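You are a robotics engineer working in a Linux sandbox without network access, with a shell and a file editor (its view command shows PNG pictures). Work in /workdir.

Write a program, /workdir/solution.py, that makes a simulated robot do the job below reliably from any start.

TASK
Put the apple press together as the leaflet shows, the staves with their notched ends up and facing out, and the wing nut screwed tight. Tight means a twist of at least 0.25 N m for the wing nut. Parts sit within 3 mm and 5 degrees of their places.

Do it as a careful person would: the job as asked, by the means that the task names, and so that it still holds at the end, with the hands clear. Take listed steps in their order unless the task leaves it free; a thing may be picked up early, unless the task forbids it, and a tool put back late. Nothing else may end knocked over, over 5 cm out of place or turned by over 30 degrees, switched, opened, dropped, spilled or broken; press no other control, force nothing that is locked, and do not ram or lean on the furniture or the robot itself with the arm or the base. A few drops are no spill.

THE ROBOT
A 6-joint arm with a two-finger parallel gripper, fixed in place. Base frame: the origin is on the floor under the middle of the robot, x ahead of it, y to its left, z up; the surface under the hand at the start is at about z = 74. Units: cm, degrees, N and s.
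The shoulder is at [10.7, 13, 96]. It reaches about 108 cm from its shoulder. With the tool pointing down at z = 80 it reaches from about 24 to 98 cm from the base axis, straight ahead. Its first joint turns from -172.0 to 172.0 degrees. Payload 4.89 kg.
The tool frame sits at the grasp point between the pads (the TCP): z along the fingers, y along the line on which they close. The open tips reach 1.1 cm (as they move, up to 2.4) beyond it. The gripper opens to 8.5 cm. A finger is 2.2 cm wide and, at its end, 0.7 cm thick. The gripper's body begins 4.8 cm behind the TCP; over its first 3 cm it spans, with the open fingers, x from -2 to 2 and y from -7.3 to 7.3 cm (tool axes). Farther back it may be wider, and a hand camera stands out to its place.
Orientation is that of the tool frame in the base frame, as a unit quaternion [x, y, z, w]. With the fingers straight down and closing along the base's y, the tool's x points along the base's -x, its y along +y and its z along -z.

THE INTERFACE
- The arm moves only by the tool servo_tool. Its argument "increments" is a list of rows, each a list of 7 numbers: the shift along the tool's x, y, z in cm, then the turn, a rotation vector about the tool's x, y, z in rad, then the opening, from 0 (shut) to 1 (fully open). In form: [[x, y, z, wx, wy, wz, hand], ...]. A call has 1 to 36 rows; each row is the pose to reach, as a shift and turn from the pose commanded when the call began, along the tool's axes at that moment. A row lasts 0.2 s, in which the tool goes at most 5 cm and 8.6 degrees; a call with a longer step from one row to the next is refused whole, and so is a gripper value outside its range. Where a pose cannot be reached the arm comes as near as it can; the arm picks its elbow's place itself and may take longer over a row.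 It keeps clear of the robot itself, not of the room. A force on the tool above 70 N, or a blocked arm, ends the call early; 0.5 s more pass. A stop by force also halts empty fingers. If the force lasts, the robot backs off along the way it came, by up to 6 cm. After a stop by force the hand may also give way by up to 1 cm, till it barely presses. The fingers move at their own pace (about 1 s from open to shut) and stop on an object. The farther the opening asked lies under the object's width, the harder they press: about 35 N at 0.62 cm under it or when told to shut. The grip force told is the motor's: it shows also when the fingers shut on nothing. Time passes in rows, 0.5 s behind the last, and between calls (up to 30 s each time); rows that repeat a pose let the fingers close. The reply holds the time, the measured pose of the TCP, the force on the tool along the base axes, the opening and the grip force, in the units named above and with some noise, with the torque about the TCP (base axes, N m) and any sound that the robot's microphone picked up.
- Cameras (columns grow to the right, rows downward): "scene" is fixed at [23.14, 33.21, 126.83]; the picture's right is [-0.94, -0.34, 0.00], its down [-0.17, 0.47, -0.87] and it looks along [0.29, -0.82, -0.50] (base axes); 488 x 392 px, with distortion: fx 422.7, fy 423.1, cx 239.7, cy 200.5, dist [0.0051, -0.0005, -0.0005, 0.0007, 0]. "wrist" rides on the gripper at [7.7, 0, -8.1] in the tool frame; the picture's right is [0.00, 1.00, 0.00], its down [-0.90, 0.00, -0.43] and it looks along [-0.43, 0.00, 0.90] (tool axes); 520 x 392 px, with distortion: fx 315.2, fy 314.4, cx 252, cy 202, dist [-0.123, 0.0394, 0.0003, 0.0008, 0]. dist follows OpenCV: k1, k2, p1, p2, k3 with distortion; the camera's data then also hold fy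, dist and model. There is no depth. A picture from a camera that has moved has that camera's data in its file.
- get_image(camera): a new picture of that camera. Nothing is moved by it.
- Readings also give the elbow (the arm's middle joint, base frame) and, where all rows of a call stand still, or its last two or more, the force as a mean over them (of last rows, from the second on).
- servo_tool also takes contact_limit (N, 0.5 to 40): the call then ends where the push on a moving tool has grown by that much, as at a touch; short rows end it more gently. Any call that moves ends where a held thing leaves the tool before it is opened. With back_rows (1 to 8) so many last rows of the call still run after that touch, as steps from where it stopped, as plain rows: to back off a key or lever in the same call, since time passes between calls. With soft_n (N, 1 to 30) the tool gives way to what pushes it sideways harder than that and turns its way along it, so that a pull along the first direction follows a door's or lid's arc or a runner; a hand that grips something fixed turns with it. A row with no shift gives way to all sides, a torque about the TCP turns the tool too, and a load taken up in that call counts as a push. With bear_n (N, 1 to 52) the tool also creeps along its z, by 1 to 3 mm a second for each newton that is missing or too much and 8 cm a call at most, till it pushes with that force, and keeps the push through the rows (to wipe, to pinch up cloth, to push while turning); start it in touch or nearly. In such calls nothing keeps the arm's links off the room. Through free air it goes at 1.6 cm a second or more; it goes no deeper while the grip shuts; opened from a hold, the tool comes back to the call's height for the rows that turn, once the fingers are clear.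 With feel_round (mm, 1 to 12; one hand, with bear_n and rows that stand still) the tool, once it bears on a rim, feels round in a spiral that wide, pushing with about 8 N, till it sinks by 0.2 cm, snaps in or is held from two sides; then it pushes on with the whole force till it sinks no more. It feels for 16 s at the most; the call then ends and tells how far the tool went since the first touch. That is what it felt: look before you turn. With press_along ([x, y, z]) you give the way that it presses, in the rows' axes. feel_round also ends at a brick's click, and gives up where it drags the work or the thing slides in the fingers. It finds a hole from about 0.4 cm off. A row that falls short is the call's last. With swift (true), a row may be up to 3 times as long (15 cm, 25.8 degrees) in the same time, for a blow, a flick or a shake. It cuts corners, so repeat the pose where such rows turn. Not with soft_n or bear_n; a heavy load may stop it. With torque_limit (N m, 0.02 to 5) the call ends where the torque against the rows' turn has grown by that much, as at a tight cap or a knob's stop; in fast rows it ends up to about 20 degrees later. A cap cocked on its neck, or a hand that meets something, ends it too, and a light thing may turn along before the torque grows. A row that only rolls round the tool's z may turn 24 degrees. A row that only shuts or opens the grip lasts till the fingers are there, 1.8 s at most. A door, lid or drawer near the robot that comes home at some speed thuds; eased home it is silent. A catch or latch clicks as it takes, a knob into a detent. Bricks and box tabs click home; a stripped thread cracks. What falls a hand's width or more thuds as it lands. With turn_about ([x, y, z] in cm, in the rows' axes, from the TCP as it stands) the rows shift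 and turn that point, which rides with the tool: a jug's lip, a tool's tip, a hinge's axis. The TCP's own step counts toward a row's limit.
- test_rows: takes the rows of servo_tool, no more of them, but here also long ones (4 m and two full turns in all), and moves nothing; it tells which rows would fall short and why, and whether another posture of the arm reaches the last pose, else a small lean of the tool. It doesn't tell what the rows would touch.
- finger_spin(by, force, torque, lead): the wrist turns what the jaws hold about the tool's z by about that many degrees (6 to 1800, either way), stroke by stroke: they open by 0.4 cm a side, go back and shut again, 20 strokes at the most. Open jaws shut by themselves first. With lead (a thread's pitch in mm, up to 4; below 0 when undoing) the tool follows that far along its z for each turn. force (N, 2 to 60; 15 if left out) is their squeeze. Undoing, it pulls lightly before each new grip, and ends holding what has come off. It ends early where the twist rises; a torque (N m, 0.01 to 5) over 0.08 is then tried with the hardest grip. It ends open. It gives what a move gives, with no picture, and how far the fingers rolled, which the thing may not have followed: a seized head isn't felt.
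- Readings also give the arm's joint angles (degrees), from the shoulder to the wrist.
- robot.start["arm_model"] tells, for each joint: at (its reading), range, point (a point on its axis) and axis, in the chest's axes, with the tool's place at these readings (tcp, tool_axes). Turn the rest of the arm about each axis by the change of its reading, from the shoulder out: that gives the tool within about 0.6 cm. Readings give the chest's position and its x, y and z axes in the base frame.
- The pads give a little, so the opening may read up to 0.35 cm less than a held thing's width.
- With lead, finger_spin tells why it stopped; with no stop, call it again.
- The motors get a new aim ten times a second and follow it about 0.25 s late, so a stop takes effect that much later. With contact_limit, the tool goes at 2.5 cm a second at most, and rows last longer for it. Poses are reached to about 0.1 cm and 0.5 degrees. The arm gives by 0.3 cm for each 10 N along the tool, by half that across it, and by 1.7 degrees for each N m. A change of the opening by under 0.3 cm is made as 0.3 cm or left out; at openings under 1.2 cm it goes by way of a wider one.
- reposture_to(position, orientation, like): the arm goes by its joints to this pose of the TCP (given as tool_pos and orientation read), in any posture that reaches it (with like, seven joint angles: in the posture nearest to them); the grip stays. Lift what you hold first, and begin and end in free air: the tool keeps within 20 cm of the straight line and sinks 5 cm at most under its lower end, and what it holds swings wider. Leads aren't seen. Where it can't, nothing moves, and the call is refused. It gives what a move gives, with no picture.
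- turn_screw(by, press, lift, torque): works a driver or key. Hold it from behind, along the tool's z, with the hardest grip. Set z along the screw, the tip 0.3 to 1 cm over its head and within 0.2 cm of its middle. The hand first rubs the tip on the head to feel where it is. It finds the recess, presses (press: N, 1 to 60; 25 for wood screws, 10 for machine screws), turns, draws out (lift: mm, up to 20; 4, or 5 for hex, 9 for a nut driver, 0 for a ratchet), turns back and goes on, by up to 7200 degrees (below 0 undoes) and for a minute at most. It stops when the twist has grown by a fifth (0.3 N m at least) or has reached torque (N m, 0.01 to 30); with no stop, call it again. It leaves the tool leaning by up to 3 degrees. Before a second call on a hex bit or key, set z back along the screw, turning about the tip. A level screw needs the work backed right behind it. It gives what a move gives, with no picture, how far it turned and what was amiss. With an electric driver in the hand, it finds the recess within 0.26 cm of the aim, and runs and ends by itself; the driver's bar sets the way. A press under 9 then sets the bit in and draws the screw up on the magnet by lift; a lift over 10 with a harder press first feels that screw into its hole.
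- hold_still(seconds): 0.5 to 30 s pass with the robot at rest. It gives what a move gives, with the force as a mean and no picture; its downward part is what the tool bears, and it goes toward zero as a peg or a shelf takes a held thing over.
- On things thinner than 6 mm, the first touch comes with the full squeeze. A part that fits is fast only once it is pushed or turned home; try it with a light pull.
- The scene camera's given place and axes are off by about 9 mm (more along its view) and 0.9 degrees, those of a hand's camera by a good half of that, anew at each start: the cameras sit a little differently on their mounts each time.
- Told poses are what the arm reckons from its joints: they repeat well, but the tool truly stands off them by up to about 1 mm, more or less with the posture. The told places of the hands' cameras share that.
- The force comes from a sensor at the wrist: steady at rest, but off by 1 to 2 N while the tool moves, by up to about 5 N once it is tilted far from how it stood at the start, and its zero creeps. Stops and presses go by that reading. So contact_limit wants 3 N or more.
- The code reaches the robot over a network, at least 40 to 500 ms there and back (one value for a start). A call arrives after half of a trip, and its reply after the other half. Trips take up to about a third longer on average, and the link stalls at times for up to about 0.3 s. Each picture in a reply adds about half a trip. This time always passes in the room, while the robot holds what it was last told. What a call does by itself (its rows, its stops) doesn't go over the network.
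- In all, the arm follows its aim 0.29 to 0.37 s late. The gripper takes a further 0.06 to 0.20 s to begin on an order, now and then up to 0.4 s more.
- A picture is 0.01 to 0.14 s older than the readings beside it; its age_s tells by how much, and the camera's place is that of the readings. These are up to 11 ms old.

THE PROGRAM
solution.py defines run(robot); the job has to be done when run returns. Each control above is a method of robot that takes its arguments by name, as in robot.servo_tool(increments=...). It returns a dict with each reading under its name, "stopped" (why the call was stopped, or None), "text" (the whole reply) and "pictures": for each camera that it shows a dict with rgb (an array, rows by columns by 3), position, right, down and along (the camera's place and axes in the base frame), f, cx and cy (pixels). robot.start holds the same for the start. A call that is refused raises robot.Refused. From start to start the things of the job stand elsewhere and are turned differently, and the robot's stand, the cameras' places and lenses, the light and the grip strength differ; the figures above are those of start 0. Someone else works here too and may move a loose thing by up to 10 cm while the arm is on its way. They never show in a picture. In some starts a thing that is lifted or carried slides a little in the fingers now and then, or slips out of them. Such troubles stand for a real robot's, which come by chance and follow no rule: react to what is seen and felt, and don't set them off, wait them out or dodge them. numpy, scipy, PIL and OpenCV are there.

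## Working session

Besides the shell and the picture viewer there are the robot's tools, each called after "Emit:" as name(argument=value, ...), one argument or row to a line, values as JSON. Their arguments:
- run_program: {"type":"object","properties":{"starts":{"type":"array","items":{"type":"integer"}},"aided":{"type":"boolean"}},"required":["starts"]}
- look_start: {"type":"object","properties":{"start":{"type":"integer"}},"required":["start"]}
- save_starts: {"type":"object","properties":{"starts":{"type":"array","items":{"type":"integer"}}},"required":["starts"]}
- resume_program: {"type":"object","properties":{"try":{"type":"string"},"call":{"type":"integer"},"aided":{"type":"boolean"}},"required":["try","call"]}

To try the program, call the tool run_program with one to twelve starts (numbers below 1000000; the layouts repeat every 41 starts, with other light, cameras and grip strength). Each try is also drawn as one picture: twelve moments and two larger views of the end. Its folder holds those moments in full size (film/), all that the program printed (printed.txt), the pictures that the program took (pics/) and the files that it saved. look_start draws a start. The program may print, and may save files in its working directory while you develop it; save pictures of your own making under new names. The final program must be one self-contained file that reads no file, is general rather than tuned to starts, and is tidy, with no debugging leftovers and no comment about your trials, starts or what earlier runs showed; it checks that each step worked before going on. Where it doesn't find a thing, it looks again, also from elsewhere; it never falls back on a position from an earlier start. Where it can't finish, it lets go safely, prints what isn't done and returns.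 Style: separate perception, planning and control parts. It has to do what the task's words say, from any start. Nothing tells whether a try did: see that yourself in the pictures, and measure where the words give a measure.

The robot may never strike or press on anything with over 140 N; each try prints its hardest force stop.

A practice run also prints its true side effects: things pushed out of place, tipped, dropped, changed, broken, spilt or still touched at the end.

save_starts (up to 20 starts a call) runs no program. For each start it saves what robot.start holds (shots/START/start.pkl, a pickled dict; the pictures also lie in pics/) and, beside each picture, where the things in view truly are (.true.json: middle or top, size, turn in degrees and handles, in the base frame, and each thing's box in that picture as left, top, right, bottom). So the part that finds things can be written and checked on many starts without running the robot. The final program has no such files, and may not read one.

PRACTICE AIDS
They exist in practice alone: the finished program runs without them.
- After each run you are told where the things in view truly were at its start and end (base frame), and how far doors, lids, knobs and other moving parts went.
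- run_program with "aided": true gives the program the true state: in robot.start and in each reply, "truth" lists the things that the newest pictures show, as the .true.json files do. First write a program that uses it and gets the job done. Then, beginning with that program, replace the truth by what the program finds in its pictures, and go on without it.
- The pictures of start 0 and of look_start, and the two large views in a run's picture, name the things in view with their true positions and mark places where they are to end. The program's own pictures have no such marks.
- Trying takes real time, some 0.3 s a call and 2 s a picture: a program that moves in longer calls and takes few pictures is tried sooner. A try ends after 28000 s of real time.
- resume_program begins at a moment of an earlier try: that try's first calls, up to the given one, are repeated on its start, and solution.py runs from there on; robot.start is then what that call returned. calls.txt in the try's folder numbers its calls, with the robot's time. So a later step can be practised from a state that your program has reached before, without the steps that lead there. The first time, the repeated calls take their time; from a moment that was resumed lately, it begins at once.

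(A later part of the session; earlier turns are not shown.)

```bash
cd /workdir/dev; cat src/b_shapes.py src/c_pictures.py
```

```text
# =============================================================================
# Shapes of the things and of the hand
# =============================================================================
# Each part's origin is the middle of its underside.  A stave's notch faces its +x.

RIM_RADIUS, RIM_TOP, PAN_RADIUS, PAN_BOTTOM = 9.48, 4.38, 9.15, 2.27
SPOUT_END, SPOUT_HALF, SPOUT_BOTTOM, SPOUT_TOP = 11.73, 1.08, 2.6, 4.1
FOOT_OUT, FOOT_HALF = 7.2, 1.2
RING_TOP, RING_INNER, RING_OUTER = 4.6, 5.0, 7.255
POCKET_INNER, POCKET_OUTER, POCKET_HALF, BULGE = 5.33, 6.8, 1.94, 0.27
FLOOR, SPINDLE_RADIUS, SPINDLE_TOP = 3.0, 0.6, 19.9
STAVE_HALF, STAVE_INNER, STAVE_OUTER, STAVE_NOTCH, STAVE_TIP = 1.88, 5.37, 6.77, 6.42, 6.09
STAVE_SHOULDER, STAVE_BEVEL, STAVE_HEIGHT = 8.6, 10.5, 11.0
STAVE_MIDDLE = (STAVE_INNER + STAVE_OUTER) / 2
STAVE_HEAD = (STAVE_INNER + STAVE_NOTCH) / 2 - STAVE_MIDDLE
SIEVE_RADIUS, SIEVE_TOP, SIEVE_INNER, SIEVE_OUTER, SIEVE_HOLE = 4.6, 0.38, 2.19, 3.78, 0.263
SIEVE_HOLES = np.r_[circle(SIEVE_INNER, SIEVE_TOP / 2, 8), circle(SIEVE_OUTER, SIEVE_TOP / 2, 16)]
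HUB_RADIUS, HUB_TOP, BORE = 1.2, 2.3, 0.665
HOOP_INNER, HOOP_OUTER, HOOP_HEIGHT, LUG_END, LUG_HALF = 6.52, 6.81, 1.72, 9.55, 0.66
DISC_RADIUS, DISC_TOP, TUBE_RADIUS, TUBE_TOP = 4.93, 1.05, 1.47, 9.1
BLOCK_LONG, BLOCK_WIDE, BLOCK_TOP = 4.37, 2.08, 2.34
COLLAR_RADIUS, COLLAR_TOP, COLLAR_BEVEL, COLLAR_MOUTH = 1.9, 1.2, 0.1, 0.8
NUT_RADIUS, NUT_TOP, WING_HALF, NUT_SPAN = 1.18, 2.0, 0.33, 5.56
THREAD_START, PITCH = 19.4, 0.175
WING = [(1.1, 0.36), (2.19, 0.85), (2.78, 2.06), (2.65, 3.12), (2.31, 3.38), (1.73, 3.31), (1.1, 2.05)]
HOLDER_LONG, HOLDER_WIDE, HOLDER_PLATE = 10.6, 4.52, 0.5
RAIL_LONG, RAIL_INNER, RAIL_OUTER, RAIL_TOP = 10.54, 1.2, 4.22, 2.5
LEAFLET_HALF, LEAFLET_RIDGE, LEAFLET_TOP, LEAFLET_DEPTH = 21.07, 15.1, 27.3, 18.4


def arc_section(inner, outer, half, z):
    """A section with a flat inner side and a rounded outer side."""
    y = np.linspace(-half, half, 7)
    x = outer - BULGE * (y / half) ** 2
    return np.c_[np.r_[inner, x, inner], np.r_[-half, y, half], np.full(9, z)]


def octagon(apothem, z):
    return carry(turn("z", 22.5), circle(apothem / np.cos(np.pi / 8), z, 8))


def make_base():
    """The spout points along +x, in line with the first pocket."""
    pan = Solid(np.r_[circle(PAN_RADIUS, PAN_BOTTOM, 72), circle(RIM_RADIUS, RIM_TOP, 72)])
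    spout = box((PAN_RADIUS - 0.2, SPOUT_END), (-SPOUT_HALF, SPOUT_HALF), (SPOUT_BOTTOM, SPOUT_TOP))
    spindle = Drum(SPINDLE_RADIUS, FLOOR, SPINDLE_TOP)
    pocket = arc_section(POCKET_INNER, POCKET_OUTER, POCKET_HALF, RING_TOP)
    patches = [dark_patch(carry(turn("z", 45 * k), pocket)) for k in range(8)]
    patches.append(dark_patch(octagon(RING_OUTER, RING_TOP), dark_inside=False))
    foot = box((FOOT_OUT - FOOT_HALF, FOOT_OUT + FOOT_HALF), (-FOOT_HALF, FOOT_HALF), (0, FLOOR))
    bulk = [Drum(RIM_RADIUS, PAN_BOTTOM, RING_TOP, RING_INNER), Drum(POCKET_INNER, 0, FLOOR), spout, spindle]
    bulk += [Solid(carry(turn("z", angle), foot.corners)) for angle in range(45, 360, 90)]

    def hides(eye, points, grow=0.0):
        """The pan is open: it hides only what lies under it or beyond it."""
        beyond = (pan.distance(points) > 0.3) & pan.crossed(eye, points, grow)
        return beyond | spindle.crossed(eye, points, grow + 0.15)

    shape = Shape("base", "red", [pan, spout, spindle], patches, outlined=[pan, spout], bulk=bulk)
    shape.hides = hides
    return shape


def make_stave():
    def section(outer, z, half=STAVE_HALF):
        return arc_section(STAVE_INNER, outer, half, z) - [STAVE_MIDDLE, 0, 0]

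    body = Solid(np.r_[section(STAVE_OUTER, 0), section(STAVE_OUTER, STAVE_SHOULDER)])
    head = Solid(np.r_[section(STAVE_NOTCH, STAVE_SHOULDER - 1), section(STAVE_NOTCH, STAVE_BEVEL),
                       section(STAVE_TIP, STAVE_HEIGHT)])
    creases = []
    for side, (outer, z) in itertools.product((1, -1), ((STAVE_OUTER, STAVE_SHOULDER), (STAVE_TIP, STAVE_HEIGHT))):
        creases.append(crease(*section(outer, z)[::side][:2], (0, -side, 0)))
    return Shape("stave", "oak", [body, head], creases)


def make_strainer():
    patches = [dark_patch(circle(SIEVE_HOLE, z, 6, hole), face=face)
               for hole in SIEVE_HOLES for z, face in ((SIEVE_TOP, 1), (0, -1))]
    patches += [dark_patch(circle(BORE, HUB_TOP, 24)), dark_patch(circle(BORE, 0, 24), face=-1)]
    solids = [Drum(SIEVE_RADIUS, 0, SIEVE_TOP), Drum(HUB_RADIUS, 0, HUB_TOP)]
    return Shape("strainer", "steel", solids, patches, outlined=[])


def make_hoop():
    count = 40
    outer, inner = circle(HOOP_OUTER, 0, count), circle(HOOP_INNER, 0, count)
    solids = []
    for k in range(count):
        foot = np.array([outer[k - 1], outer[k], inner[k - 1], inner[k]])
        solids.append(Solid(np.r_[foot, foot + HOOP_HEIGHT * UP]))
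    lugs = [box((side * (HOOP_INNER + 0.1), side * LUG_END), (-LUG_HALF, LUG_HALF), (0, HOOP_HEIGHT))
            for side in (1, -1)]
    return Shape("hoop", "iron", solids + lugs, bulk=[Drum(HOOP_OUTER, 0, HOOP_HEIGHT, HOOP_INNER)] + lugs)


def make_follower():
    solids = [Drum(DISC_RADIUS, 0, DISC_TOP), Drum(TUBE_RADIUS, 0.5, TUBE_TOP)]
    return Shape("follower", "beech", solids, [dark_patch(circle(BORE, TUBE_TOP, 24))])


def make_block():
    solid = box((-BLOCK_LONG, BLOCK_LONG), (-BLOCK_WIDE, BLOCK_WIDE), (0, BLOCK_TOP))
    return Shape("block", "walnut", [solid])


def make_collar():
    wall = Drum(COLLAR_RADIUS, COLLAR_BEVEL, COLLAR_TOP - COLLAR_BEVEL)
    faces = Drum(COLLAR_RADIUS - COLLAR_BEVEL, 0, COLLAR_TOP)
    rings = [(circle(radius, z, 24), way) for radius in (COLLAR_MOUTH, COLLAR_RADIUS - COLLAR_BEVEL)
             for z, way in ((0, -UP), (COLLAR_TOP, UP))]
    creases = [crease(ring[k - 1], ring[k], way) for ring, way in rings for k in range(24)]
    solid = Solid(np.r_[wall.corners, faces.corners])
    return Shape("collar", "brass", [solid], creases, bulk=[Drum(COLLAR_RADIUS, 0, COLLAR_TOP)])


def make_nut():
    wings = [Solid([(side * x, y, z) for x, z in WING for y in (-WING_HALF, WING_HALF)]) for side in (1, -1)]
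    return Shape("wing nut", "red", [Drum(NUT_RADIUS - 0.02, 0, NUT_TOP)] + wings)


def make_holder():
    plate = box((-HOLDER_LONG, HOLDER_LONG), (-HOLDER_WIDE, HOLDER_WIDE), (0, HOLDER_PLATE))
    rails = [box((-RAIL_LONG, RAIL_LONG), (side * RAIL_INNER, side * RAIL_OUTER), (0, RAIL_TOP)) for side in (1, -1)]
    return Shape("stave holder", "pine", [plate] + rails)


def make_leaflet():
    """The origin is the middle of the lower edge; the sheet leans back toward +x."""
    section = [(0, 0), (LEAFLET_RIDGE, LEAFLET_TOP), (LEAFLET_DEPTH, 0)]
    return Shape("leaflet", "paper", [Solid([(x, y, z) for x, z in section for y in (-LEAFLET_HALF, LEAFLET_HALF)])])


BASE, STAVE, STRAINER, HOOP = make_base(), make_stave(), make_strainer(), make_hoop()
FOLLOWER, BLOCK, COLLAR, NUT = make_follower(), make_block(), make_collar(), make_nut()
LEAFLET, HOLDER = make_leaflet(), make_holder()
FOLLOWER_ON_SIDE = turn("y", 90 + np.degrees(np.arctan2(DISC_RADIUS - TUBE_RADIUS, TUBE_TOP - DISC_TOP)))

WIDEST = 8.5
PAD_GAP, PAD_HALF, PAD_TIP, PAD_RUBBER, PAD_BACK = 4.228, 1.09, 1.055, 0.14, -2.67
CAMERA_MOUNT = shift(7.675, 0, -8.04) @ turn("y", -25.46) @ turn("z", 90)


def tip_reach(opening):
    """How far the fingertips stand beyond the grasp point."""
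    return 5.72 * np.sqrt(1 - ((opening / 2 - 0.57) / 5.72) ** 2) - 3.31


@functools.lru_cache(None)
def make_hand(opening):
    """The gripper in the tool's frame; its bulk takes in the body and the camera."""
    h, tip = opening / 2, tip_reach(opening)
    knuckle = np.radians(46.0 * (1 - opening / WIDEST))
    elbow = (3.06 + 3.17 * np.cos(knuckle - 0.12), -8.3 + 3.17 * np.sin(knuckle - 0.12))

    def link(side, a, b, half_x, thick):
        ring = circle(thick, count=8)[:, :2]
        return Solid([(x, side * y, z) for y, z in np.r_[ring + a, ring + b] for x in (-half_x, half_x)])

    pads = [box((-1.1, 1.1), (side * h, side * (h + 0.72)), (tip - 3.75, tip)) for side in (1, -1)]
    rest = []
    for side in (1, -1):
        rest += [box((-0.8, 0.8), (side * (h + 0.7), side * (h + 1.4)), (tip - 4.5, tip - 0.8)),
                 link(side, (h + 0.75, tip - 4.45), (h + 2.55, tip - 5.1), 1.35, 0.62),
                 link(side, (h + 2.55, tip - 5.1), elbow, 1.2, 0.7),
                 link(side, (3.06, -8.3), elbow, 1.2, 0.7),
                 link(side, (1.32, -7.7), (h + 0.75, tip - 4.45), 1.95, 0.6)]
    rest.append(box((-2, 2), (-4.3, 4.3), (-9.6, -6.5)))
    behind = [Drum(3.9, -15, -9.5), box((-5.4, -3), (-1.5, 1.5), (-12.8, -8.2)), box((3, 8), (-1.3, 1.3), (-13, -10.3)),
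              Solid(carry(shift(8.2, 0, -10.3) @ turn("y", -25.5), box(*[(-1.5, 1.5)] * 3).corners))]
    return Shape("hand", "iron", pads + rest, bulk=pads + rest + behind)


def make_pad_marks():
    """Sharp edges on the two open pads: the tip, the far side, and two of the bright flank."""
    edges = []
    for side in (1, -1):
        inner, flank = side * PAD_GAP, side * (PAD_GAP + PAD_RUBBER)
        near, far = PAD_TIP - 3.5, PAD_TIP - 0.7
        edges += [((-0.6, inner, PAD_TIP), (0.6, inner, PAD_TIP), (0, 0, -1), (0, -side, 0)),
                  ((-PAD_HALF, inner, near), (-PAD_HALF, inner, far), (1, 0, 0), (0, -side, 0)),
                  ((PAD_HALF, flank, near), (PAD_HALF, flank, far), (0, -side, 0), (1, 0, 0)),
                  ((PAD_HALF, flank + side * 0.1, PAD_BACK), (PAD_HALF, flank + side * 0.55, PAD_BACK),
                   (0, 0, -1), (1, 0, 0))]
    marks = (*np.array(edges, float).swapaxes(0, 1), np.full(len(edges), SHADE))
    return Shape("pads", "iron", [box((-1, 1), (-1, 1), (-30, -29))], [marks], outlined=[])


PAD_MARKS = make_pad_marks()
# =============================================================================
# Perception: pictures, colours and the fitting of shapes to edges
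# =============================================================================

# Hue is (G - B) / (R - B) and saturation (R - B) / R, with the table taken as grey.
# Each colour: the ranges of hue and of saturation that belong to it.
COLOURS = {
    "red": ((-0.15, 0.18), (0.30, 1.10)),
    "walnut": ((0.325, 0.44), (0.30, 0.64)),
    "oak": ((0.385, 0.535), (0.45, 0.90)),
    "beech": ((0.44, 0.60), (0.36, 0.68)),
    "pine": ((0.555, 0.70), (0.24, 0.52)),
    "brass": ((0.53, 1.10), (0.20, 1.10)),
    "floor": ((0.20, 0.335), (0.40, 0.80)),
}


def step(values, edge, width):
    return np.clip((values - edge) / width + 0.5, 0, 1)


def sample(image, pixels):
    """The image's values at pixel positions (any leading shape), interpolated."""
    where = np.ascontiguousarray(pixels.reshape(-1, 2), np.float32)
    padded = np.zeros((-(-len(where) // 1024) * 1024 or 1024, 2), np.float32)
    padded[:len(where)] = where
    values = cv2.remap(image, padded.reshape(-1, 1024, 2), None, cv2.INTER_LINEAR, borderMode=cv2.BORDER_REPLICATE)
    return values.reshape(-1, *image.shape[2:])[:len(where)].reshape(*pixels.shape[:-1], *image.shape[2:])


def dark_spots(image):
    """Where the image has small round dark spots."""
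    logarithm, found = np.log(image + 0.1), 0
    for size in (0.8, 2.0, 3.5):
        smooth = cv2.GaussianBlur(logarithm, (0, 0), size)
        xx, yy, xy = (cv2.Sobel(smooth, -1, a, b) / 4 for a, b in ((2, 0), (0, 2), (1, 1)))
        found = np.maximum(found, (size ** 2 + 1) * ((xx + yy) / 2 - 1.5 * np.hypot((xx - yy) / 2, xy)))
    return step(found, 0.04, 0.04)


class Eye:
    """What is known of the hand's camera: where it is told to sit, where it does, and what it takes for grey."""

    def __init__(self):
        self.told, self.mount, self.grey = CAMERA_MOUNT, CAMERA_MOUNT, None

    def learn_told(self, pictures):
        """Takes the mount that the robot reckons with from the places told with some pictures."""
        offsets = [to_twist(inverse(picture.reading @ CAMERA_MOUNT) @ picture.told) for picture in pictures]
        self.told = self.mount = CAMERA_MOUNT @ from_twist(np.mean(offsets, 0))

    def balance(self, pictures):
        pixels = np.concatenate([picture.raw[:240:3, ::3].reshape(-1, 3) for picture in pictures]).astype(float) + 1
        pixels = pixels[(pixels.min(1) > 0.72 * pixels.max(1)) & (pixels.max(1) > 70) & (pixels.max(1) < 245)]
        tint = np.log(pixels / pixels[:, 1:2])
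        middle = np.median(tint, 0)
        for reach in (0.06, 0.04, 0.03, 0.03):
            middle = np.median(tint[np.abs(tint - middle).max(1) < reach], 0)
        self.grey = np.exp(middle)


class Picture:
    """A picture of the hand's camera, with the reading of the tool's pose when it was taken and what it held."""

    def __init__(self, data, eye, reading, opening, load=None):
        self.eye, self.reading, self.opening, self.load = eye, reading, opening, load
        axes = np.array([data["right"], data["down"], data["along"]], float).T
        self.raw, self.told = np.asarray(data["rgb"]), frame(Rotation.from_matrix(axes).as_matrix(), data["position"])
        self.focal = np.array([data["f"], data.get("fy", data["f"])], float)
        self.centre = np.array([data["cx"], data["cy"]], float)
        self.distortion = np.array(data.get("dist", np.zeros(5)), float)
        self.size = np.array(self.raw.shape[1::-1])

    @property
    def tool(self):
        """The tool's pose by the camera's told place, which is given more exactly than the reading."""
        return self.told @ inverse(self.eye.told)

    @property
    def camera(self):
        return self.tool @ self.eye.mount

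    def lens(self, points):
        """Pixels of points given in the camera's axes; far off for those out of view."""
        depth = np.maximum(points[..., 2], 1e-3)
        x, y = np.clip(points[..., 0] / depth, -1.6, 1.6), np.clip(points[..., 1] / depth, -1.6, 1.6)
        k1, k2, p1, p2, k3 = self.distortion
        r = x * x + y * y
        bulge = 1 + r * (k1 + r * (k2 + r * k3))
        u = x * bulge + 2 * p1 * x * y + p2 * (r + 2 * x * x)
        v = y * bulge + p1 * (r + 2 * y * y) + 2 * p2 * x * y
        return np.stack([u, v], -1) * self.focal + self.centre

    def project(self, points):
        return self.lens(carry(inverse(self.camera), points))

    def within(self, pixels, margin=2):
        return ((pixels > margin) & (pixels < self.size - 1 - margin)).all(-1)

    def shows(self, pixels):
        """Whether pixels lie in the picture, clear of the fingers and their load."""
        return self.within(pixels) & (sample(self.map("hand"), pixels) < 0.5)

    def paint(self, shape, pose, mask=None):
        """The mask of a shape whose pose is given in the base frame."""
        mask = np.zeros(self.size[::-1], np.float32) if mask is None else mask
        view = inverse(self.camera) @ pose
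        for solid in shape.solids:
            points = carry(view, np.r_[solid.corners, spread(solid.starts, solid.ends, 1.5)[0]])
            points = points[points[:, 2] > 1]
            if len(points) > 2:
                hull = cv2.convexHull(np.round(self.lens(points) * 8).astype(np.int32))
                cv2.fillConvexPoly(mask, hull, 1.0, shift=3)
        return mask

    @functools.lru_cache(64)
    def map(self, name):
        return self.make_map(name).astype(np.float32)

    def make_map(self, name):
        """The picture in balanced colours ("rgb"), or for each pixel how well it fits the name, from 0 to 1."""
        if name in ("fingers", "hand"):
            mask = self.paint(make_hand(round(min(self.opening, WIDEST), 1)), self.tool)
            if name == "hand" and self.load:
                self.paint(self.load.shape, self.tool @ self.load.pose, mask)
            return cv2.dilate(mask, np.ones((9, 9), np.uint8))
        if name == "rgb":
            rgb = self.raw / self.eye.grey
            level = rgb[:250:2, ::2].reshape(-1, 3)
            level = level[(np.ptp(level, axis=1) < 0.07 * level[:, 1]) & (level[:, 1] > 55), 1]
            return rgb / (np.median(level) if len(level) > 500 else 125.0)
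        red, green, blue = cv2.split(cv2.GaussianBlur(self.map("rgb"), (0, 0), 0.7))
        saturation = (red - blue) / (red + 0.02)
        grey = 1 - step(np.abs(saturation), 0.2, 0.1)
        if name == "iron":
            ground = cv2.blur(cv2.morphologyEx(green, cv2.MORPH_CLOSE, np.ones((35, 35), np.uint8)), (15, 15))
            return grey * (1 - step(green / ground.clip(0.6, 1.1), 0.70, 0.2))
        if name == "spots":
            return dark_spots(green)
        if name == "steel":
            return grey * cv2.dilate(self.map("spots"), np.ones((5, 5), np.uint8))
        if name == "table":
            return (1 - step(np.abs(saturation), 0.06, 0.03)) * step(green, 0.55, 0.1)
        if name == "paper":
            return step(saturation, 0.055, 0.03) * (1 - step(saturation, 0.2, 0.04)) * step(green, 1.05, 0.15)
        if name == "empty":
            return np.maximum(self.map("table"), cv2.erode(self.map("floor"), np.ones((3, 3), np.uint8)))
        (hue_low, hue_high), (low, high) = COLOURS[name]
        hue = (green - blue) / np.maximum(red - blue, 0.02)
        glare = step(self.raw[..., :2].min(2), 238.0, 12) * (name == "brass")
        return np.maximum(glare, step(hue, hue_low, 0.04) * (1 - step(hue, hue_high, 0.04))
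                          * step(saturation, low, 0.08) * (1 - step(saturation, high, 0.08)) * step(red, 0.13, 0.06))


LONG_EDGE = 8  # the errors along one straight edge go together, so it is worth only so many points


class Edges:
    """The edges of a thing in one picture: where its shape puts them, and where they are seen."""

    def __init__(self, picture, thing, reach, others=(), held=False):
        self.picture, self.thing, self.held = picture, thing, held
        view = self.view()
        eye = inverse(view)[:3, 3]
        spacing = 3.0 * np.linalg.norm(eye - thing.shape.middle) / picture.focal[0]
        points, tangent, outward, kind = thing.shape.edges(eye, spacing)
        pixels = picture.lens(carry(view, points))
        along = picture.lens(carry(view, points + 0.01 * unit(tangent))) - pixels
        keep = picture.within(pixels, 4) & (np.linalg.norm(along, axis=1) > 1e-3)
        along = along / np.maximum(np.linalg.norm(along, axis=1, keepdims=True), 1e-9)
        normal = along[:, ::-1] * [1, -1]
        out = picture.lens(carry(view, points + 0.01 * unit(outward))) - pixels
        normal *= np.where((normal * out).sum(1) < 0, -1, 1)[:, None]
        if not held:
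            keep &= picture.shows(pixels)
        elif thing.shape is not PAD_MARKS:
            keep &= (sample(picture.map("fingers"), pixels) < 0.5) | (kind == CREASE)
        world = picture.camera @ view
        for other in others:
            if other is not thing and keep.any():
                relative = inverse(other.pose) @ world
                keep[keep] = ~other.shape.hides(carry(relative, eye), carry(relative, points[keep]), 0.05)
        self.points, self.normal, self.kind = points[keep], normal[keep], kind[keep, None]
        self.worth = np.minimum(1, LONG_EDGE * spacing / np.linalg.norm(tangent[keep], axis=1))
        self.seen, self.weight = self.search(pixels[keep], along[keep], reach)

    def view(self):
        """The thing's pose in the camera's axes; a held thing's pose is in the tool's frame."""
        camera = self.picture.eye.mount if self.held else self.picture.camera
        return inverse(camera) @ self.thing.pose

    def search(self, pixels, along, reach):
        """Looks across each expected edge for a change of colour of the right kind."""
        if not len(pixels):
            return pixels, np.zeros(0)
        offsets = np.arange(-reach - 2, reach + 2.01, 0.5)
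        lines = pixels[:, None] + offsets[:, None] * self.normal[:, None]
        picture, colour = self.picture, self.thing.shape.colour
        rgb = sum(sample(picture.map("rgb"), lines + side * along[:, None]) for side in (-0.7, 0.7)) / 2
        slope = (rgb[:, 2:] - rgb[:, :-2])[:, 3:-3]
        strength = np.linalg.norm(slope, axis=2)
        score = np.where(self.kind == CREASE, strength, np.maximum(-slope @ [0.7, 0.5, 0.3], 0))
        if (self.kind == OUTLINE).any():
            belongs = sample(picture.map(colour), lines)
            leaves = np.clip(belongs[:, :-8] - belongs[:, 8:], 0, 1)
            outline = strength * leaves
            if colour == "iron":
                outline = np.maximum(outline, slope.mean(2))
            if colour == "brass" and self.held:
                outline = strength
            score = np.where(self.kind == OUTLINE, outline, score)
        strength = np.where(self.kind == SHADE, score, strength)
        peak = np.zeros(score.shape, bool)
        peak[:, 1:-1] = (strength[:, 1:-1] >= strength[:, :-2]) & (strength[:, 1:-1] > strength[:, 2:])
        offsets = offsets[4:-4]
        rank = np.sqrt(score) * peak * np.exp(-0.5 * (offsets / (0.8 * reach)) ** 2)
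        best = np.clip(rank.argmax(1), 1, len(offsets) - 2)
        rows = np.arange(len(best))
        before, at, after = (strength[rows, best + k] for k in (-1, 0, 1))
        finer = np.clip(0.5 * (before - after) / np.minimum(before - 2 * at + after, -1e-6), -0.5, 0.5)
        weight = step(score[rows, best] * peak[rows, best], 0.06, 0.06)
        return pixels + (offsets[best] + 0.5 * finer)[:, None] * self.normal, weight

    def misfit(self):
        return ((self.picture.lens(carry(self.view(), self.points)) - self.seen) * self.normal).sum(1)

    def slopes(self):
        """How the misfit changes with a twist of the thing and with one of the camera."""
        view = self.view()
        inside = carry(view, self.points)
        at = self.picture.lens(inside)
        slope = np.stack([((self.picture.lens(inside + 1e-3 * axis) - at) * self.normal).sum(1) / 1e-3
                          for axis in np.eye(3)], 1)
        local = slope @ view[:3, :3]
        return np.c_[local, np.cross(self.points, local)], -np.c_[slope, np.cross(inside, slope)]

    def agreement(self, tolerance=1.0):
        """The number of edge points that are seen where the shape puts them, and of all.

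        Of a held thing the long edges count for less, for they look the same when it slides.
        """
        worth = self.worth if self.held else np.ones(len(self.points))
        return ((np.abs(self.misfit()) < tolerance) * self.weight) @ worth, worth.sum()


# How far a pose may be off in a fit: along three axes, and about them in radians.
STANDING = np.array([3.0, 3.0, 0.003, 0.0005, 0.0005, 0.5])
UNMOVED = np.array([0.15, 0.15, 0.003, 0.0005, 0.0005, 0.02])
ON_SPINDLE = np.array([0.1, 0.1, 0.003, 0.0005, 0.0005, 0.2])
ANY_WAY = np.array([2.0, 2.0, 2.0, 0.3, 0.3, 0.3])
MOUNT_PLAY = np.array([0.5, 0.5, 0.5, 0.012, 0.012, 0.012])
EDGE_NOISE = 1.0


def fit(thing, pictures, play=STANDING, reaches=(8, 4, 2.5, 2), others=(), held=False, pivot=None, calibrate=False):
    """Moves the thing until its edges lie on those in the pictures.

    play is how far it may be off along and about the axes that its pose is given in (turning
    about pivot); with calibrate the camera's mount is found as well.  Returns the share of its
    edges that is then seen in place.
    """
    eye, prior = pictures[0].eye, thing.pose.copy()
    axes = np.kron(np.eye(4), prior[:3, :3])
    axes[6:, 6:] = np.eye(6)
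    axes[:3, 3:6] = prior[:3, :3] @ np.cross(thing.shape.middle if pivot is None else pivot, np.eye(3))
    firmness = axes.T @ np.diag(1 / np.r_[play, MOUNT_PLAY if calibrate else np.full(6, 1e-6)] ** 2) @ axes
    for reach in reaches:
        found = [Edges(picture, thing, reach, others, held) for picture in pictures]
        found = [edges for edges in found if len(edges.points)]
        marks = [Edges(picture, Thing(PAD_MARKS, np.eye(4)), reach, held=True) for picture in pictures[:3 * calibrate]]
        for scale in (0.5 * reach, 0.35 * reach, 0.25 * reach):
            off = np.r_[to_twist(inverse(prior) @ thing.pose), to_twist(inverse(eye.told) @ eye.mount) * calibrate]
            normal, right = firmness, firmness @ off
            for edges in found + marks:
                misfit, slopes = edges.misfit(), np.hstack(edges.slopes())
                slopes[:, :6] *= edges.thing is thing
                weight = edges.weight * edges.worth / (1 + (misfit / scale) ** 2) ** 2 / EDGE_NOISE ** 2
                normal = normal + slopes.T @ (slopes * weight[:, None])
                right = right + slopes.T @ (misfit * weight)
            change = -np.linalg.solve(normal, right)
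            thing.pose = thing.pose @ from_twist(change[:6])
            if calibrate:
                eye.mount = eye.mount @ from_twist(change[6:])
    good, total = np.sum([edges.agreement() for edges in found] + [(0, 0)], axis=0)
    return good / max(total, 25)
```

```bash
cd /workdir/dev; cat src/d_find.py; cat off.py
```

```text
# =============================================================================
# Perception: finding things on the table
# =============================================================================

AREA = np.array([(-25.0, -125.0), (130.0, 125.0)])
ROBOT_FOOT = 60.0
LAYERS = np.array([0.4, 1.1, 1.9, 3.2, 5.0, 7.0, 8.8, 10.3])


def aim_of(camera):
    """The point just over the table at which a fixed camera looks."""
    eye, along = np.array(camera["position"]), np.array(camera["along"])
    return eye + along * (TABLE + 6 - eye[2]) / along[2]


def resting(shape, tilt=np.eye(4)):
    """The shape, tilted so, on the table with its middle over the origin."""
    middle, lowest = carry(tilt, shape.middle), carry(tilt, shape.corners)[:, 2].min()
    return shift(-middle[0], -middle[1], TABLE - lowest) @ tilt


class Volume:
    """A grid over a stretch of the table, and where each of its points lies in some pictures."""

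    def __init__(self, pictures, low, high, layers=LAYERS, cell=0.5):
        self.low, self.cell, self.layers = np.array(low, float), cell, layers
        self.points = grid(*(np.arange(a, b, cell) for a, b in zip(low, high)), [TABLE])[:, :, 0].astype(np.float32)
        self.views, self.made = [], {}
        for picture in pictures:
            rough = self.points[::8, ::8]
            inside = np.any([picture.within(picture.project(rough + z * UP), -60) for z in layers[[0, -1]]], 0)
            if inside.any():
                window = tuple(slice(max(8 * index.min() - 8, 0), 8 * index.max() + 8) for index in np.nonzero(inside))
                pixels = np.array([picture.project(self.points[window] + z * UP) for z in layers], np.float32)
                self.views.append((picture, (slice(None), *window), pixels, picture.shows(pixels)))
        self.count = self.votes(lambda picture: np.ones(picture.size[::-1], np.float32))

    def votes(self, map_of):
        """At each point, the sum over the pictures of a map's value."""
        total = np.zeros((len(self.layers), *self.points.shape[:2]), np.float32)
        for picture, window, pixels, shown in self.views:
            total[window] += sample(map_of(picture), pixels) * shown
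        return total

    def evidence(self, colour):
        """Near 1 where all pictures show the colour; below zero where they show the bare table."""
        if colour not in self.made:
            votes = self.votes(lambda picture: picture.map(colour))
            if colour != "steel":
                votes -= self.votes(lambda picture: picture.map("empty") * (1 - picture.map(colour)))
            self.made[colour] = votes / (self.count + 0.3)
        return self.made[colour]

    def candidates(self, shape, rest, headings, count):
        """The likeliest poses of a shape that lies on the table as rest says."""
        evidence = self.evidence(shape.colour)
        span = np.arange(-1, 1.001, 1 / np.ceil((shape.radius + 2) / self.cell))
        span *= self.cell / (span[1] - span[0])
        scores = np.zeros((len(headings), *evidence.shape[1:]), np.float32)
        for score, heading in zip(scores, headings):
            around = carry(inverse(turn("z", heading) @ rest), grid(span, span, TABLE + self.layers))
            distance = shape.distance(around)
            inside = (distance < 0.15) & (distance > -3.0)
            shell = (distance > 0.8) & (distance < 2.0) & inside.any((0, 1))
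            for k in np.nonzero(inside.any((0, 1)))[0]:
                score += cv2.filter2D(evidence[k], -1, np.float32(inside[..., k] / inside.sum()))
                score -= cv2.filter2D(evidence[k].clip(0), -1, np.float32(0.7 * shell[..., k] / shell.sum()))
        best, found = scores.max(0), []
        peaks = np.argwhere((best == ndimage.maximum_filter(best, 5)) & (best > 0.08))
        for i, j in peaks[np.argsort(-best[tuple(peaks.T)])][:count]:
            found.append(flat(*self.points[i, j, :2], headings[scores[:, i, j].argmax()], 0) @ rest)
        return found


def belied(thing, pictures, others, least):
    """Whether the pictures should show the thing well, but have less than a share of its edges in place."""
    good, total = np.sum([Edges(picture, thing, 3, others).agreement(2) for picture in pictures] + [(0, 0)], axis=0)
    log("    support %s %.2f of %d" % (thing.shape.name, good / max(total, 1), total))  #D
    return total > 50 and good < least * total


def in_view(thing, pictures):
    return [picture for picture in pictures if picture.within(picture.project(thing.middle), -40)]


def spun(pose, shape, degrees):
    """The pose turned about the upright through the shape's middle."""
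    middle = shift(*carry(pose, shape.middle))
    return middle @ turn("z", degrees) @ inverse(middle) @ pose


def turned_about_middle(shape, axis, degrees):
    return shift(*shape.middle) @ turn(axis, degrees) @ shift(*-shape.middle)


def best_fit(shape, poses, pictures, others=(), reaches=(5, 3, 2), play=STANDING):
    """Fits the shape from each pose; returns the best thing, and the share of its edges that is seen."""
    fits = []
    for pose in poses:
        thing = Thing(shape, pose)
        showing = in_view(thing, pictures)
        fits.append((thing, fit(thing, showing, play, reaches, others) if showing else 0))
    return max(fits, key=lambda found: found[1], default=(None, 0))


def swung(part, pictures, others):
    """The pose in which the pictures show a part that is free to swing about the spindle."""
    starts = [part.pose @ turn("z", degrees) for degrees in range(0, 180, 12)]
    near, share = best_fit(part.shape, starts[:1], pictures, others, (6, 3, 2), ON_SPINDLE)
    far, better = best_fit(part.shape, starts[1:], pictures, others, (6, 3, 2), ON_SPINDLE)
    log("  swung %s %.2f %.1f  %.2f %.1f" % (part.shape.name, share, off(part.pose, near.pose)[5], better, off(part.pose, far.pose)[5]))  #D
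    seen = part if max(share, better) < 0.4 else far if better > share + 0.04 else near
    return part.pose @ turn("z", heading_of(seen.pose) - heading_of(part.pose))


def room_at(points, things):
    """The distance of each point from the nearest of the things; below zero inside one."""
    distances = [thing.shape.distance(carry(inverse(thing.pose), points)) for thing in things]
    return np.min(distances, 0) if things else np.full(points.shape[:-1], 99.0)


def overlaps(thing, others):
    inner = (thing.shape.corners + thing.shape.middle) / 2
    return room_at(carry(thing.pose, np.r_[inner, thing.shape.middle[None]]), others).min() < -0.1


Look = namedtuple("Look", "headings spins reaches")
ROUND, TWOFOLD, ALL_WAYS = (0,), range(0, 180, 10), range(0, 360, 10)
LOOKS = {
    LEAFLET: Look(range(0, 360, 6), (0, 180), (25, 15, 8, 4, 2)),
    HOLDER: Look(TWOFOLD, (0,), (8, 5, 3, 2)),
    FOLLOWER: Look(ROUND, (0,), (6, 3, 2)),
    BLOCK: Look(TWOFOLD, (0,), (6, 3, 2)),
    HOOP: Look(TWOFOLD, (0, -7, 7, -14, 14), (6, 4, 3, 2)),
    STRAINER: Look(ROUND, (0, 11, 22, 33), (5, 3, 2)),
    COLLAR: Look(ROUND, (0,), (6, 3, 2)),
    NUT: Look(ALL_WAYS, (0, 180), (6, 3, 2)),
    STAVE: Look(TWOFOLD, (0, -20, 20, 180, 160, 200), (6, 4, 3, 2)),
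}


def usual_rest(shape):
    return resting(shape, turn("x", 90 * (shape is NUT)))


def find(shape, volume, pictures, others, number=1, least=0.4):
    """Finds up to a number of things of one shape, at rest on the table, that are not among the others."""
    look, found, kept = LOOKS[shape], [], []
    for pose in volume.candidates(shape, usual_rest(shape), look.headings, 2 * number + 3):
        if not overlaps(Thing(shape, pose), others):
            poses = [spun(pose, shape, degrees) for degrees in look.spins]
            found.append(best_fit(shape, poses, pictures, others, look.reaches))
    for thing, share in sorted(found, key=lambda pair: -pair[1]):
        if share > least and len(kept) < number and not overlaps(thing, [*others, *kept]):
            kept.append(thing)
    return kept


def distance_to(mask):
    return cv2.distanceTransform(np.uint8(mask < 0.5), cv2.DIST_L2, 3)


def promise(picture, shape, others):
    """A map: 1 where the shape's colour shows and no known thing explains it, below 0 where the shape can't be.

    The strainer is as grey as the table, so its holes stand for its colour.
    """
    explained, covered = picture.map("hand").copy(), picture.map("hand").copy()
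    for thing in others:
        mask = picture.paint(thing.shape, thing.pose)
        alike = thing.shape.colour in (shape.colour, "paper")
        covered = np.maximum(covered, mask)
        explained = np.maximum(explained, mask if alike else mask * (picture.map(thing.shape.colour) > 0.3))
    colour = picture.map(shape.colour)
    if shape is STRAINER:
        colour = cv2.morphologyEx(colour, cv2.MORPH_CLOSE, np.ones((13, 13), np.uint8))
        telling = np.clip(1 - distance_to(picture.map("spots")) / 6, 0.2, 1)
    else:
        telling = cv2.dilate(explained, np.ones((5, 5), np.uint8)) == 0
    return cv2.blur(colour * telling, (3, 3)) - np.minimum(distance_to(np.maximum(colour, covered)) / 4, 2)


OTHER_RESTS = {
    STAVE: [turn("y", 90), turn("y", -90), turn("x", 90), turn("x", -90), turn("x", 180)],
    STRAINER: [turn("x", 180)],
    FOLLOWER: [FOLLOWER_ON_SIDE],
    BLOCK: [turn("x", 90), turn("y", 90)],
    NUT: [np.eye(4), turn("x", -90)],
}


def all_rests(shape):
    return [usual_rest(shape), *(resting(shape, tilt) for tilt in OTHER_RESTS.get(shape, ()))]


def rests_near(thing):
    """The poses in which a thing would be at rest on the table, about where it is and pointing as it does."""
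    poses = []
    for rest in all_rests(thing.shape):
        axis = turn("y", -90 * (abs(rest[2, 2]) < 0.7))
        heading = heading_of(thing.pose @ axis) - heading_of(rest @ axis)
        poses += [flat(*thing.middle[:2], heading + half, 0) @ rest for half in (0, 180)]
    return poses


class Hunt:
    """The search for one thing about a point, however it may lie."""

    def __init__(self, shape, pictures, others, point, clutter=()):
        self.shape, self.pictures, self.others, self.area = shape, pictures, others, (point[:2] - 32, point[:2] + 32)
        self.maps = {picture: promise(picture, shape, others) for picture in pictures}
        skin = np.concatenate([solid.skin(0.8) for solid in shape.solids])
        self.skin = np.random.default_rng(0).permutation(skin)[:80]
        self.volume = Volume(pictures, *self.area, np.arange(0.4, 24, 0.8), 0.8)
        self.cells = self.volume.points + self.volume.layers[:, None, None, None] * UP
        self.room = room_at(self.cells, [*others, *clutter])

    def worth(self, points):
        """How well sets of points cover the promise of the pictures and keep out of other things."""
        index = (points - self.cells[0, 0, 0])[..., [2, 0, 1]].reshape(-1, 3).T / self.volume.cell
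        room = ndimage.map_coordinates(self.room, index, order=1, mode="nearest").reshape(points.shape[:-1])
        worth = 4 * (room + 0.35).clip(-1, 0)
        for picture, values in self.maps.items():
            pixels = picture.project(points)
            worth += sample(values, pixels) * picture.within(pixels) / len(self.maps)
        return worth.mean(-1)

    def swarm(self):
        """Poses of any tilt that have much worth, found by trial from the cells where the promise is greatest."""
        random = np.random.default_rng(0)
        skin = (np.r_[SIEVE_HOLES, circle(1, HUB_TOP, 2)] if self.shape is STRAINER else self.skin) - self.shape.middle
        votes = self.volume.votes(self.maps.get) * (self.room > 0.2)
        seeds = self.cells[votes > max(1.2, 0.6 * votes.max())]
        if not len(seeds):
            return []

        def rated(turns, middles):
            points = skin @ turns.swapaxes(-1, -2) + middles[..., None, :]
            lift = np.clip(TABLE - points[..., 2].min(-1), 0, None)[..., None] * UP
            return self.worth(points + lift[..., None, :]), turns, middles + lift

        turns = Rotation.from_quat(random.normal(size=(8000, 4))).as_matrix()
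        anchors = np.einsum("ijk,ik->ij", turns, random.choice(skin, len(turns)))
        worth, turns, middles = rated(turns, random.choice(seeds, len(turns)) - anchors)
        best = np.argsort(-worth)[:40]
        turns, middles = turns[best], middles[best]
        for size in np.geomspace(1.0, 0.1, 24):
            steps = size * random.normal(size=(40, 24, 6)) * (np.arange(24) > 0)[:, None]
            nudges = Rotation.from_rotvec(0.3 * steps[..., 3:].reshape(-1, 3)).as_matrix().reshape(40, 24, 3, 3)
            tried = rated(nudges @ turns[:, None], middles[:, None] + 0.7 * steps[..., :3])
            worth, turns, middles = (values[np.arange(40), tried[0].argmax(1)] for values in tried)
        poses = []
        for k in np.argsort(-worth):
            pose = frame(turns[k], middles[k]) @ shift(*-self.shape.middle)
            if all(self.shape.distance(carry(inverse(other) @ pose, self.skin)).max() > 0.8 for other in poses):
                poses.append(pose)
        return poses[:5]

    def fits(self, poses, play):
        """The fits from these poses that the pictures bear out and that rest on something, with their marks."""
        found = []
        for pose in poses:
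            thing, share = best_fit(self.shape, [pose], self.pictures, self.others, (6, 4, 3, 2), play)
            points = carry(thing.pose, 0.9 * self.skin + 0.1 * self.shape.middle)
            worth, room = self.worth(points), np.minimum(room_at(points, self.others), points[:, 2] - TABLE)
            if share > 0.4 and worth > 0.08 and -0.7 < room.min() < 0.9:
                thing.note = "%.2f %.2f %.2f" % (share, worth, room.min())  #D
                thing.play = play
                found.append((share + 0.2 * worth + 0.03 * thing.pose[2, 2] + 0.1 * (play is STANDING), thing))
        return sorted(found, key=lambda pair: -pair[0])

    def result(self, guesses=()):
        """The thing, or None if it is not there."""
        shape, look = self.shape, LOOKS[self.shape]
        volume = Volume(self.pictures, *self.area)
        usual = volume.candidates(shape, usual_rest(shape), look.headings, 12)
        usual = [pose for pose in usual if not overlaps(Thing(shape, pose), self.others)][:2]
        usual = [spun(pose, shape, degrees) for pose in usual for degrees in look.spins]
        level = [pose for rest in all_rests(shape)[1:] for pose in volume.candidates(shape, rest, TWOFOLD, 12)]
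        level.sort(key=lambda pose: -self.worth(carry(pose, self.skin)))
        tilted = [*guesses, *self.swarm(), *(thing.pose for _, thing in self.fits(level[:16], ANY_WAY)[:2])]
        flips = [turned_about_middle(shape, axis, angle) for axis, angle in zip("xxyz", (0, 180, 180, 180))]
        nudges = [turned_about_middle(shape, axis, angle) for axis in "xyz" for angle in (-30, -12, 12, 30)]
        free = self.fits(usual + [pose @ flip for pose in tilted for flip in flips], ANY_WAY)
        leads = [thing for _, thing in free[:1]] + [Thing(shape, pose) for pose in tilted[:2]]
        rests = [(lead, pose) for lead in leads for pose in rests_near(lead)]
        lying = self.fits(usual + [pose for _, pose in rests], STANDING)
        if not lying or lying[0][0] < 1.05:
            stacked = [shift(*lead.middle - carry(pose, shape.middle)) @ pose for lead, pose in rests]
            free += self.fits(stacked, ANY_WAY)
            for changes in (nudges, flips, nudges) if free else ():
                best = max(free, key=lambda pair: pair[0])[1]
                free += self.fits([best.pose @ change for change in changes], ANY_WAY)
        thing = max(lying + free, key=lambda pair: pair[0], default=(0, None))[1]
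        if thing:  #D
            log("  hunt %s %.2f" % (shape.name, max(m for m, _ in lying + free)), thing.middle, "down", thing.pose[2, :3], "free" * (thing.play is ANY_WAY), thing.note)  #D
        if thing and (thing.play is ANY_WAY or lean_of(thing.pose @ inverse(usual_rest(shape))) > 5):
            thing.askew = self.pictures
        return thing


FAST = np.array([0.08, 0.06, 0.08, 0.01, 0.01, 0.01])
SLACK = np.array([0.3, 0.06, 0.3, 0.01, 0.08, 0.01])


class Load(Thing):
    """A part between the fingers; its pose is in the tool's frame."""

    def __init__(self, shape, pose, width):
        super().__init__(shape, pose)
        self.width = width

    def turn_round(self, picture, others):
        """Turns a stave that is held by its head round, if that is what the picture shows; returns whether it is."""
        other = self.pose @ shift(STAVE_HEAD) @ turn("z", 180) @ shift(-STAVE_HEAD)
        shares = [fit(Thing(STAVE, pose), [picture], FAST, (3, 2), others, held=True) for pose in (self.pose, other)]
        if shares[1] > max(shares[0] + 0.1, 0.35):
            self.pose = other
        return self.pose is other

    def follow(self, picture, others, doubt=1.0):
        """Follows the part if it has slid down or swung between the pads; returns the share of it that is seen.

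        The fit is less exact than the pose known from the grasp, so a change has to be clear, by the doubt.
        """
        down = -picture.tool[2, :3] * [1, 0, 1]

        def sight(depth, angle, play, reaches):
            seen = Thing(self.shape, shift(*depth * down) @ turn("y", angle) @ self.pose)
            return fit(seen, [picture], play, reaches, others, held=True, pivot=inverse(self.pose)[:3, 3]), seen

        options = [(sight(0, 0, FAST, (3, 2))[0], self.pose)]
        for depth in np.arange(0.2, 1.7, 0.2):
            share, seen = sight(depth, 0, FAST, (4, 2))
            options.append((share - 0.05 * doubt, shift(*((seen.middle - self.middle) @ down) * down) @ self.pose))
        for depth, angle in itertools.product((0, 0.5), (0, -5, 5, -12, 12)):
            share, seen = sight(depth, angle, SLACK, (6, 3, 2))
            options.append((share - 0.15 * doubt, seen.pose))
        share, pose = max(options, key=lambda option: option[0])
        log("  held %.2f %.2f %.2f" % (options[0][0], max(o[0] for o in options[1:9]), max(o[0] for o in options[9:])), loc(self.pose, pose))  #D
        self.pose = pose
        overlay("%04d_held" % picture.time, picture, [], [self], others)  #D
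        return share


def table_in(pictures):
    """The upright prism over the table's top."""
    volume = Volume(pictures, *AREA, layers=np.ones(1), cell=2.0)
    bare = volume.votes(lambda picture: cv2.blur(picture.map("table"), (5, 5)))[0] > 0.6
    patches = ndimage.label(ndimage.binary_opening(bare, np.ones((3, 3))))[0]
    top = volume.points[patches == np.bincount(patches[patches > 0], minlength=2).argmax()]
    return Solid(np.r_[top - 50 * UP, top + 50 * UP])


class Clutter:
    """Whatever else stands on the table or behind it: the space that no picture shows as empty or as a known thing."""

    def __init__(self, pictures, known, table):
        self.cell, heights = 2.0, np.arange(1.0, 40, 2.0)
        volume = Volume(pictures, *AREA, layers=heights, cell=self.cell)

        def unexplained(picture):
            mask = picture.map("empty").copy()
            for thing in known:
                picture.paint(thing.shape, thing.pose, mask)
            return 1 - cv2.dilate(cv2.blur(mask, (3, 3)), np.ones((7, 7), np.uint8))

        empty = volume.votes(lambda picture: cv2.blur(picture.map("empty"), (7, 7))) > 0.8
        foot = (volume.votes(unexplained)[0] > 0.6) & ~empty[0]
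        reach = np.linalg.norm(volume.points[..., :2], axis=2, keepdims=True).clip(1)
        nearer = volume.points * (1 - 12 * np.array([1, 1, 0]) / reach)
        foot &= (np.minimum(table.distance(volume.points), table.distance(nearer)) < -1) & (reach[..., 0] > ROBOT_FOOT)
        filled = ndimage.binary_opening(foot, np.ones((2, 2))) & ~np.logical_or.accumulate(empty, 0)
        filled[0, 0, 0] = True
        self.field = (ndimage.distance_transform_edt(~filled) - 1) * self.cell
        self.origin = np.array([TABLE + heights[0], *AREA[0]])

    def distance(self, points):
        index = (points[..., [2, 0, 1]] - self.origin) / self.cell
        above = np.maximum(index[..., 0] - len(self.field) + 1, 0) * self.cell
        found = ndimage.map_coordinates(self.field, index.reshape(-1, 3).T, order=1, mode="nearest")
        return found.reshape(above.shape) + above
from data import *
g=src(); exec(open("/workdir/dev/x_common.py").read(),g); globals().update(g)
class Fake:
    start={'orientation':[0,1,0,0],'tool_pos':[58,-5,106],'opening':8.5}
def offline(path):
    job=Job(Fake()); load_state(job,'/workdir/runs/'+path); return job
def choose(job,shape,f):
    c=job.choose([p for p in job.bench.loose if p.shape is shape],f)
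    if not c: raise Setback('none')
    return c
```

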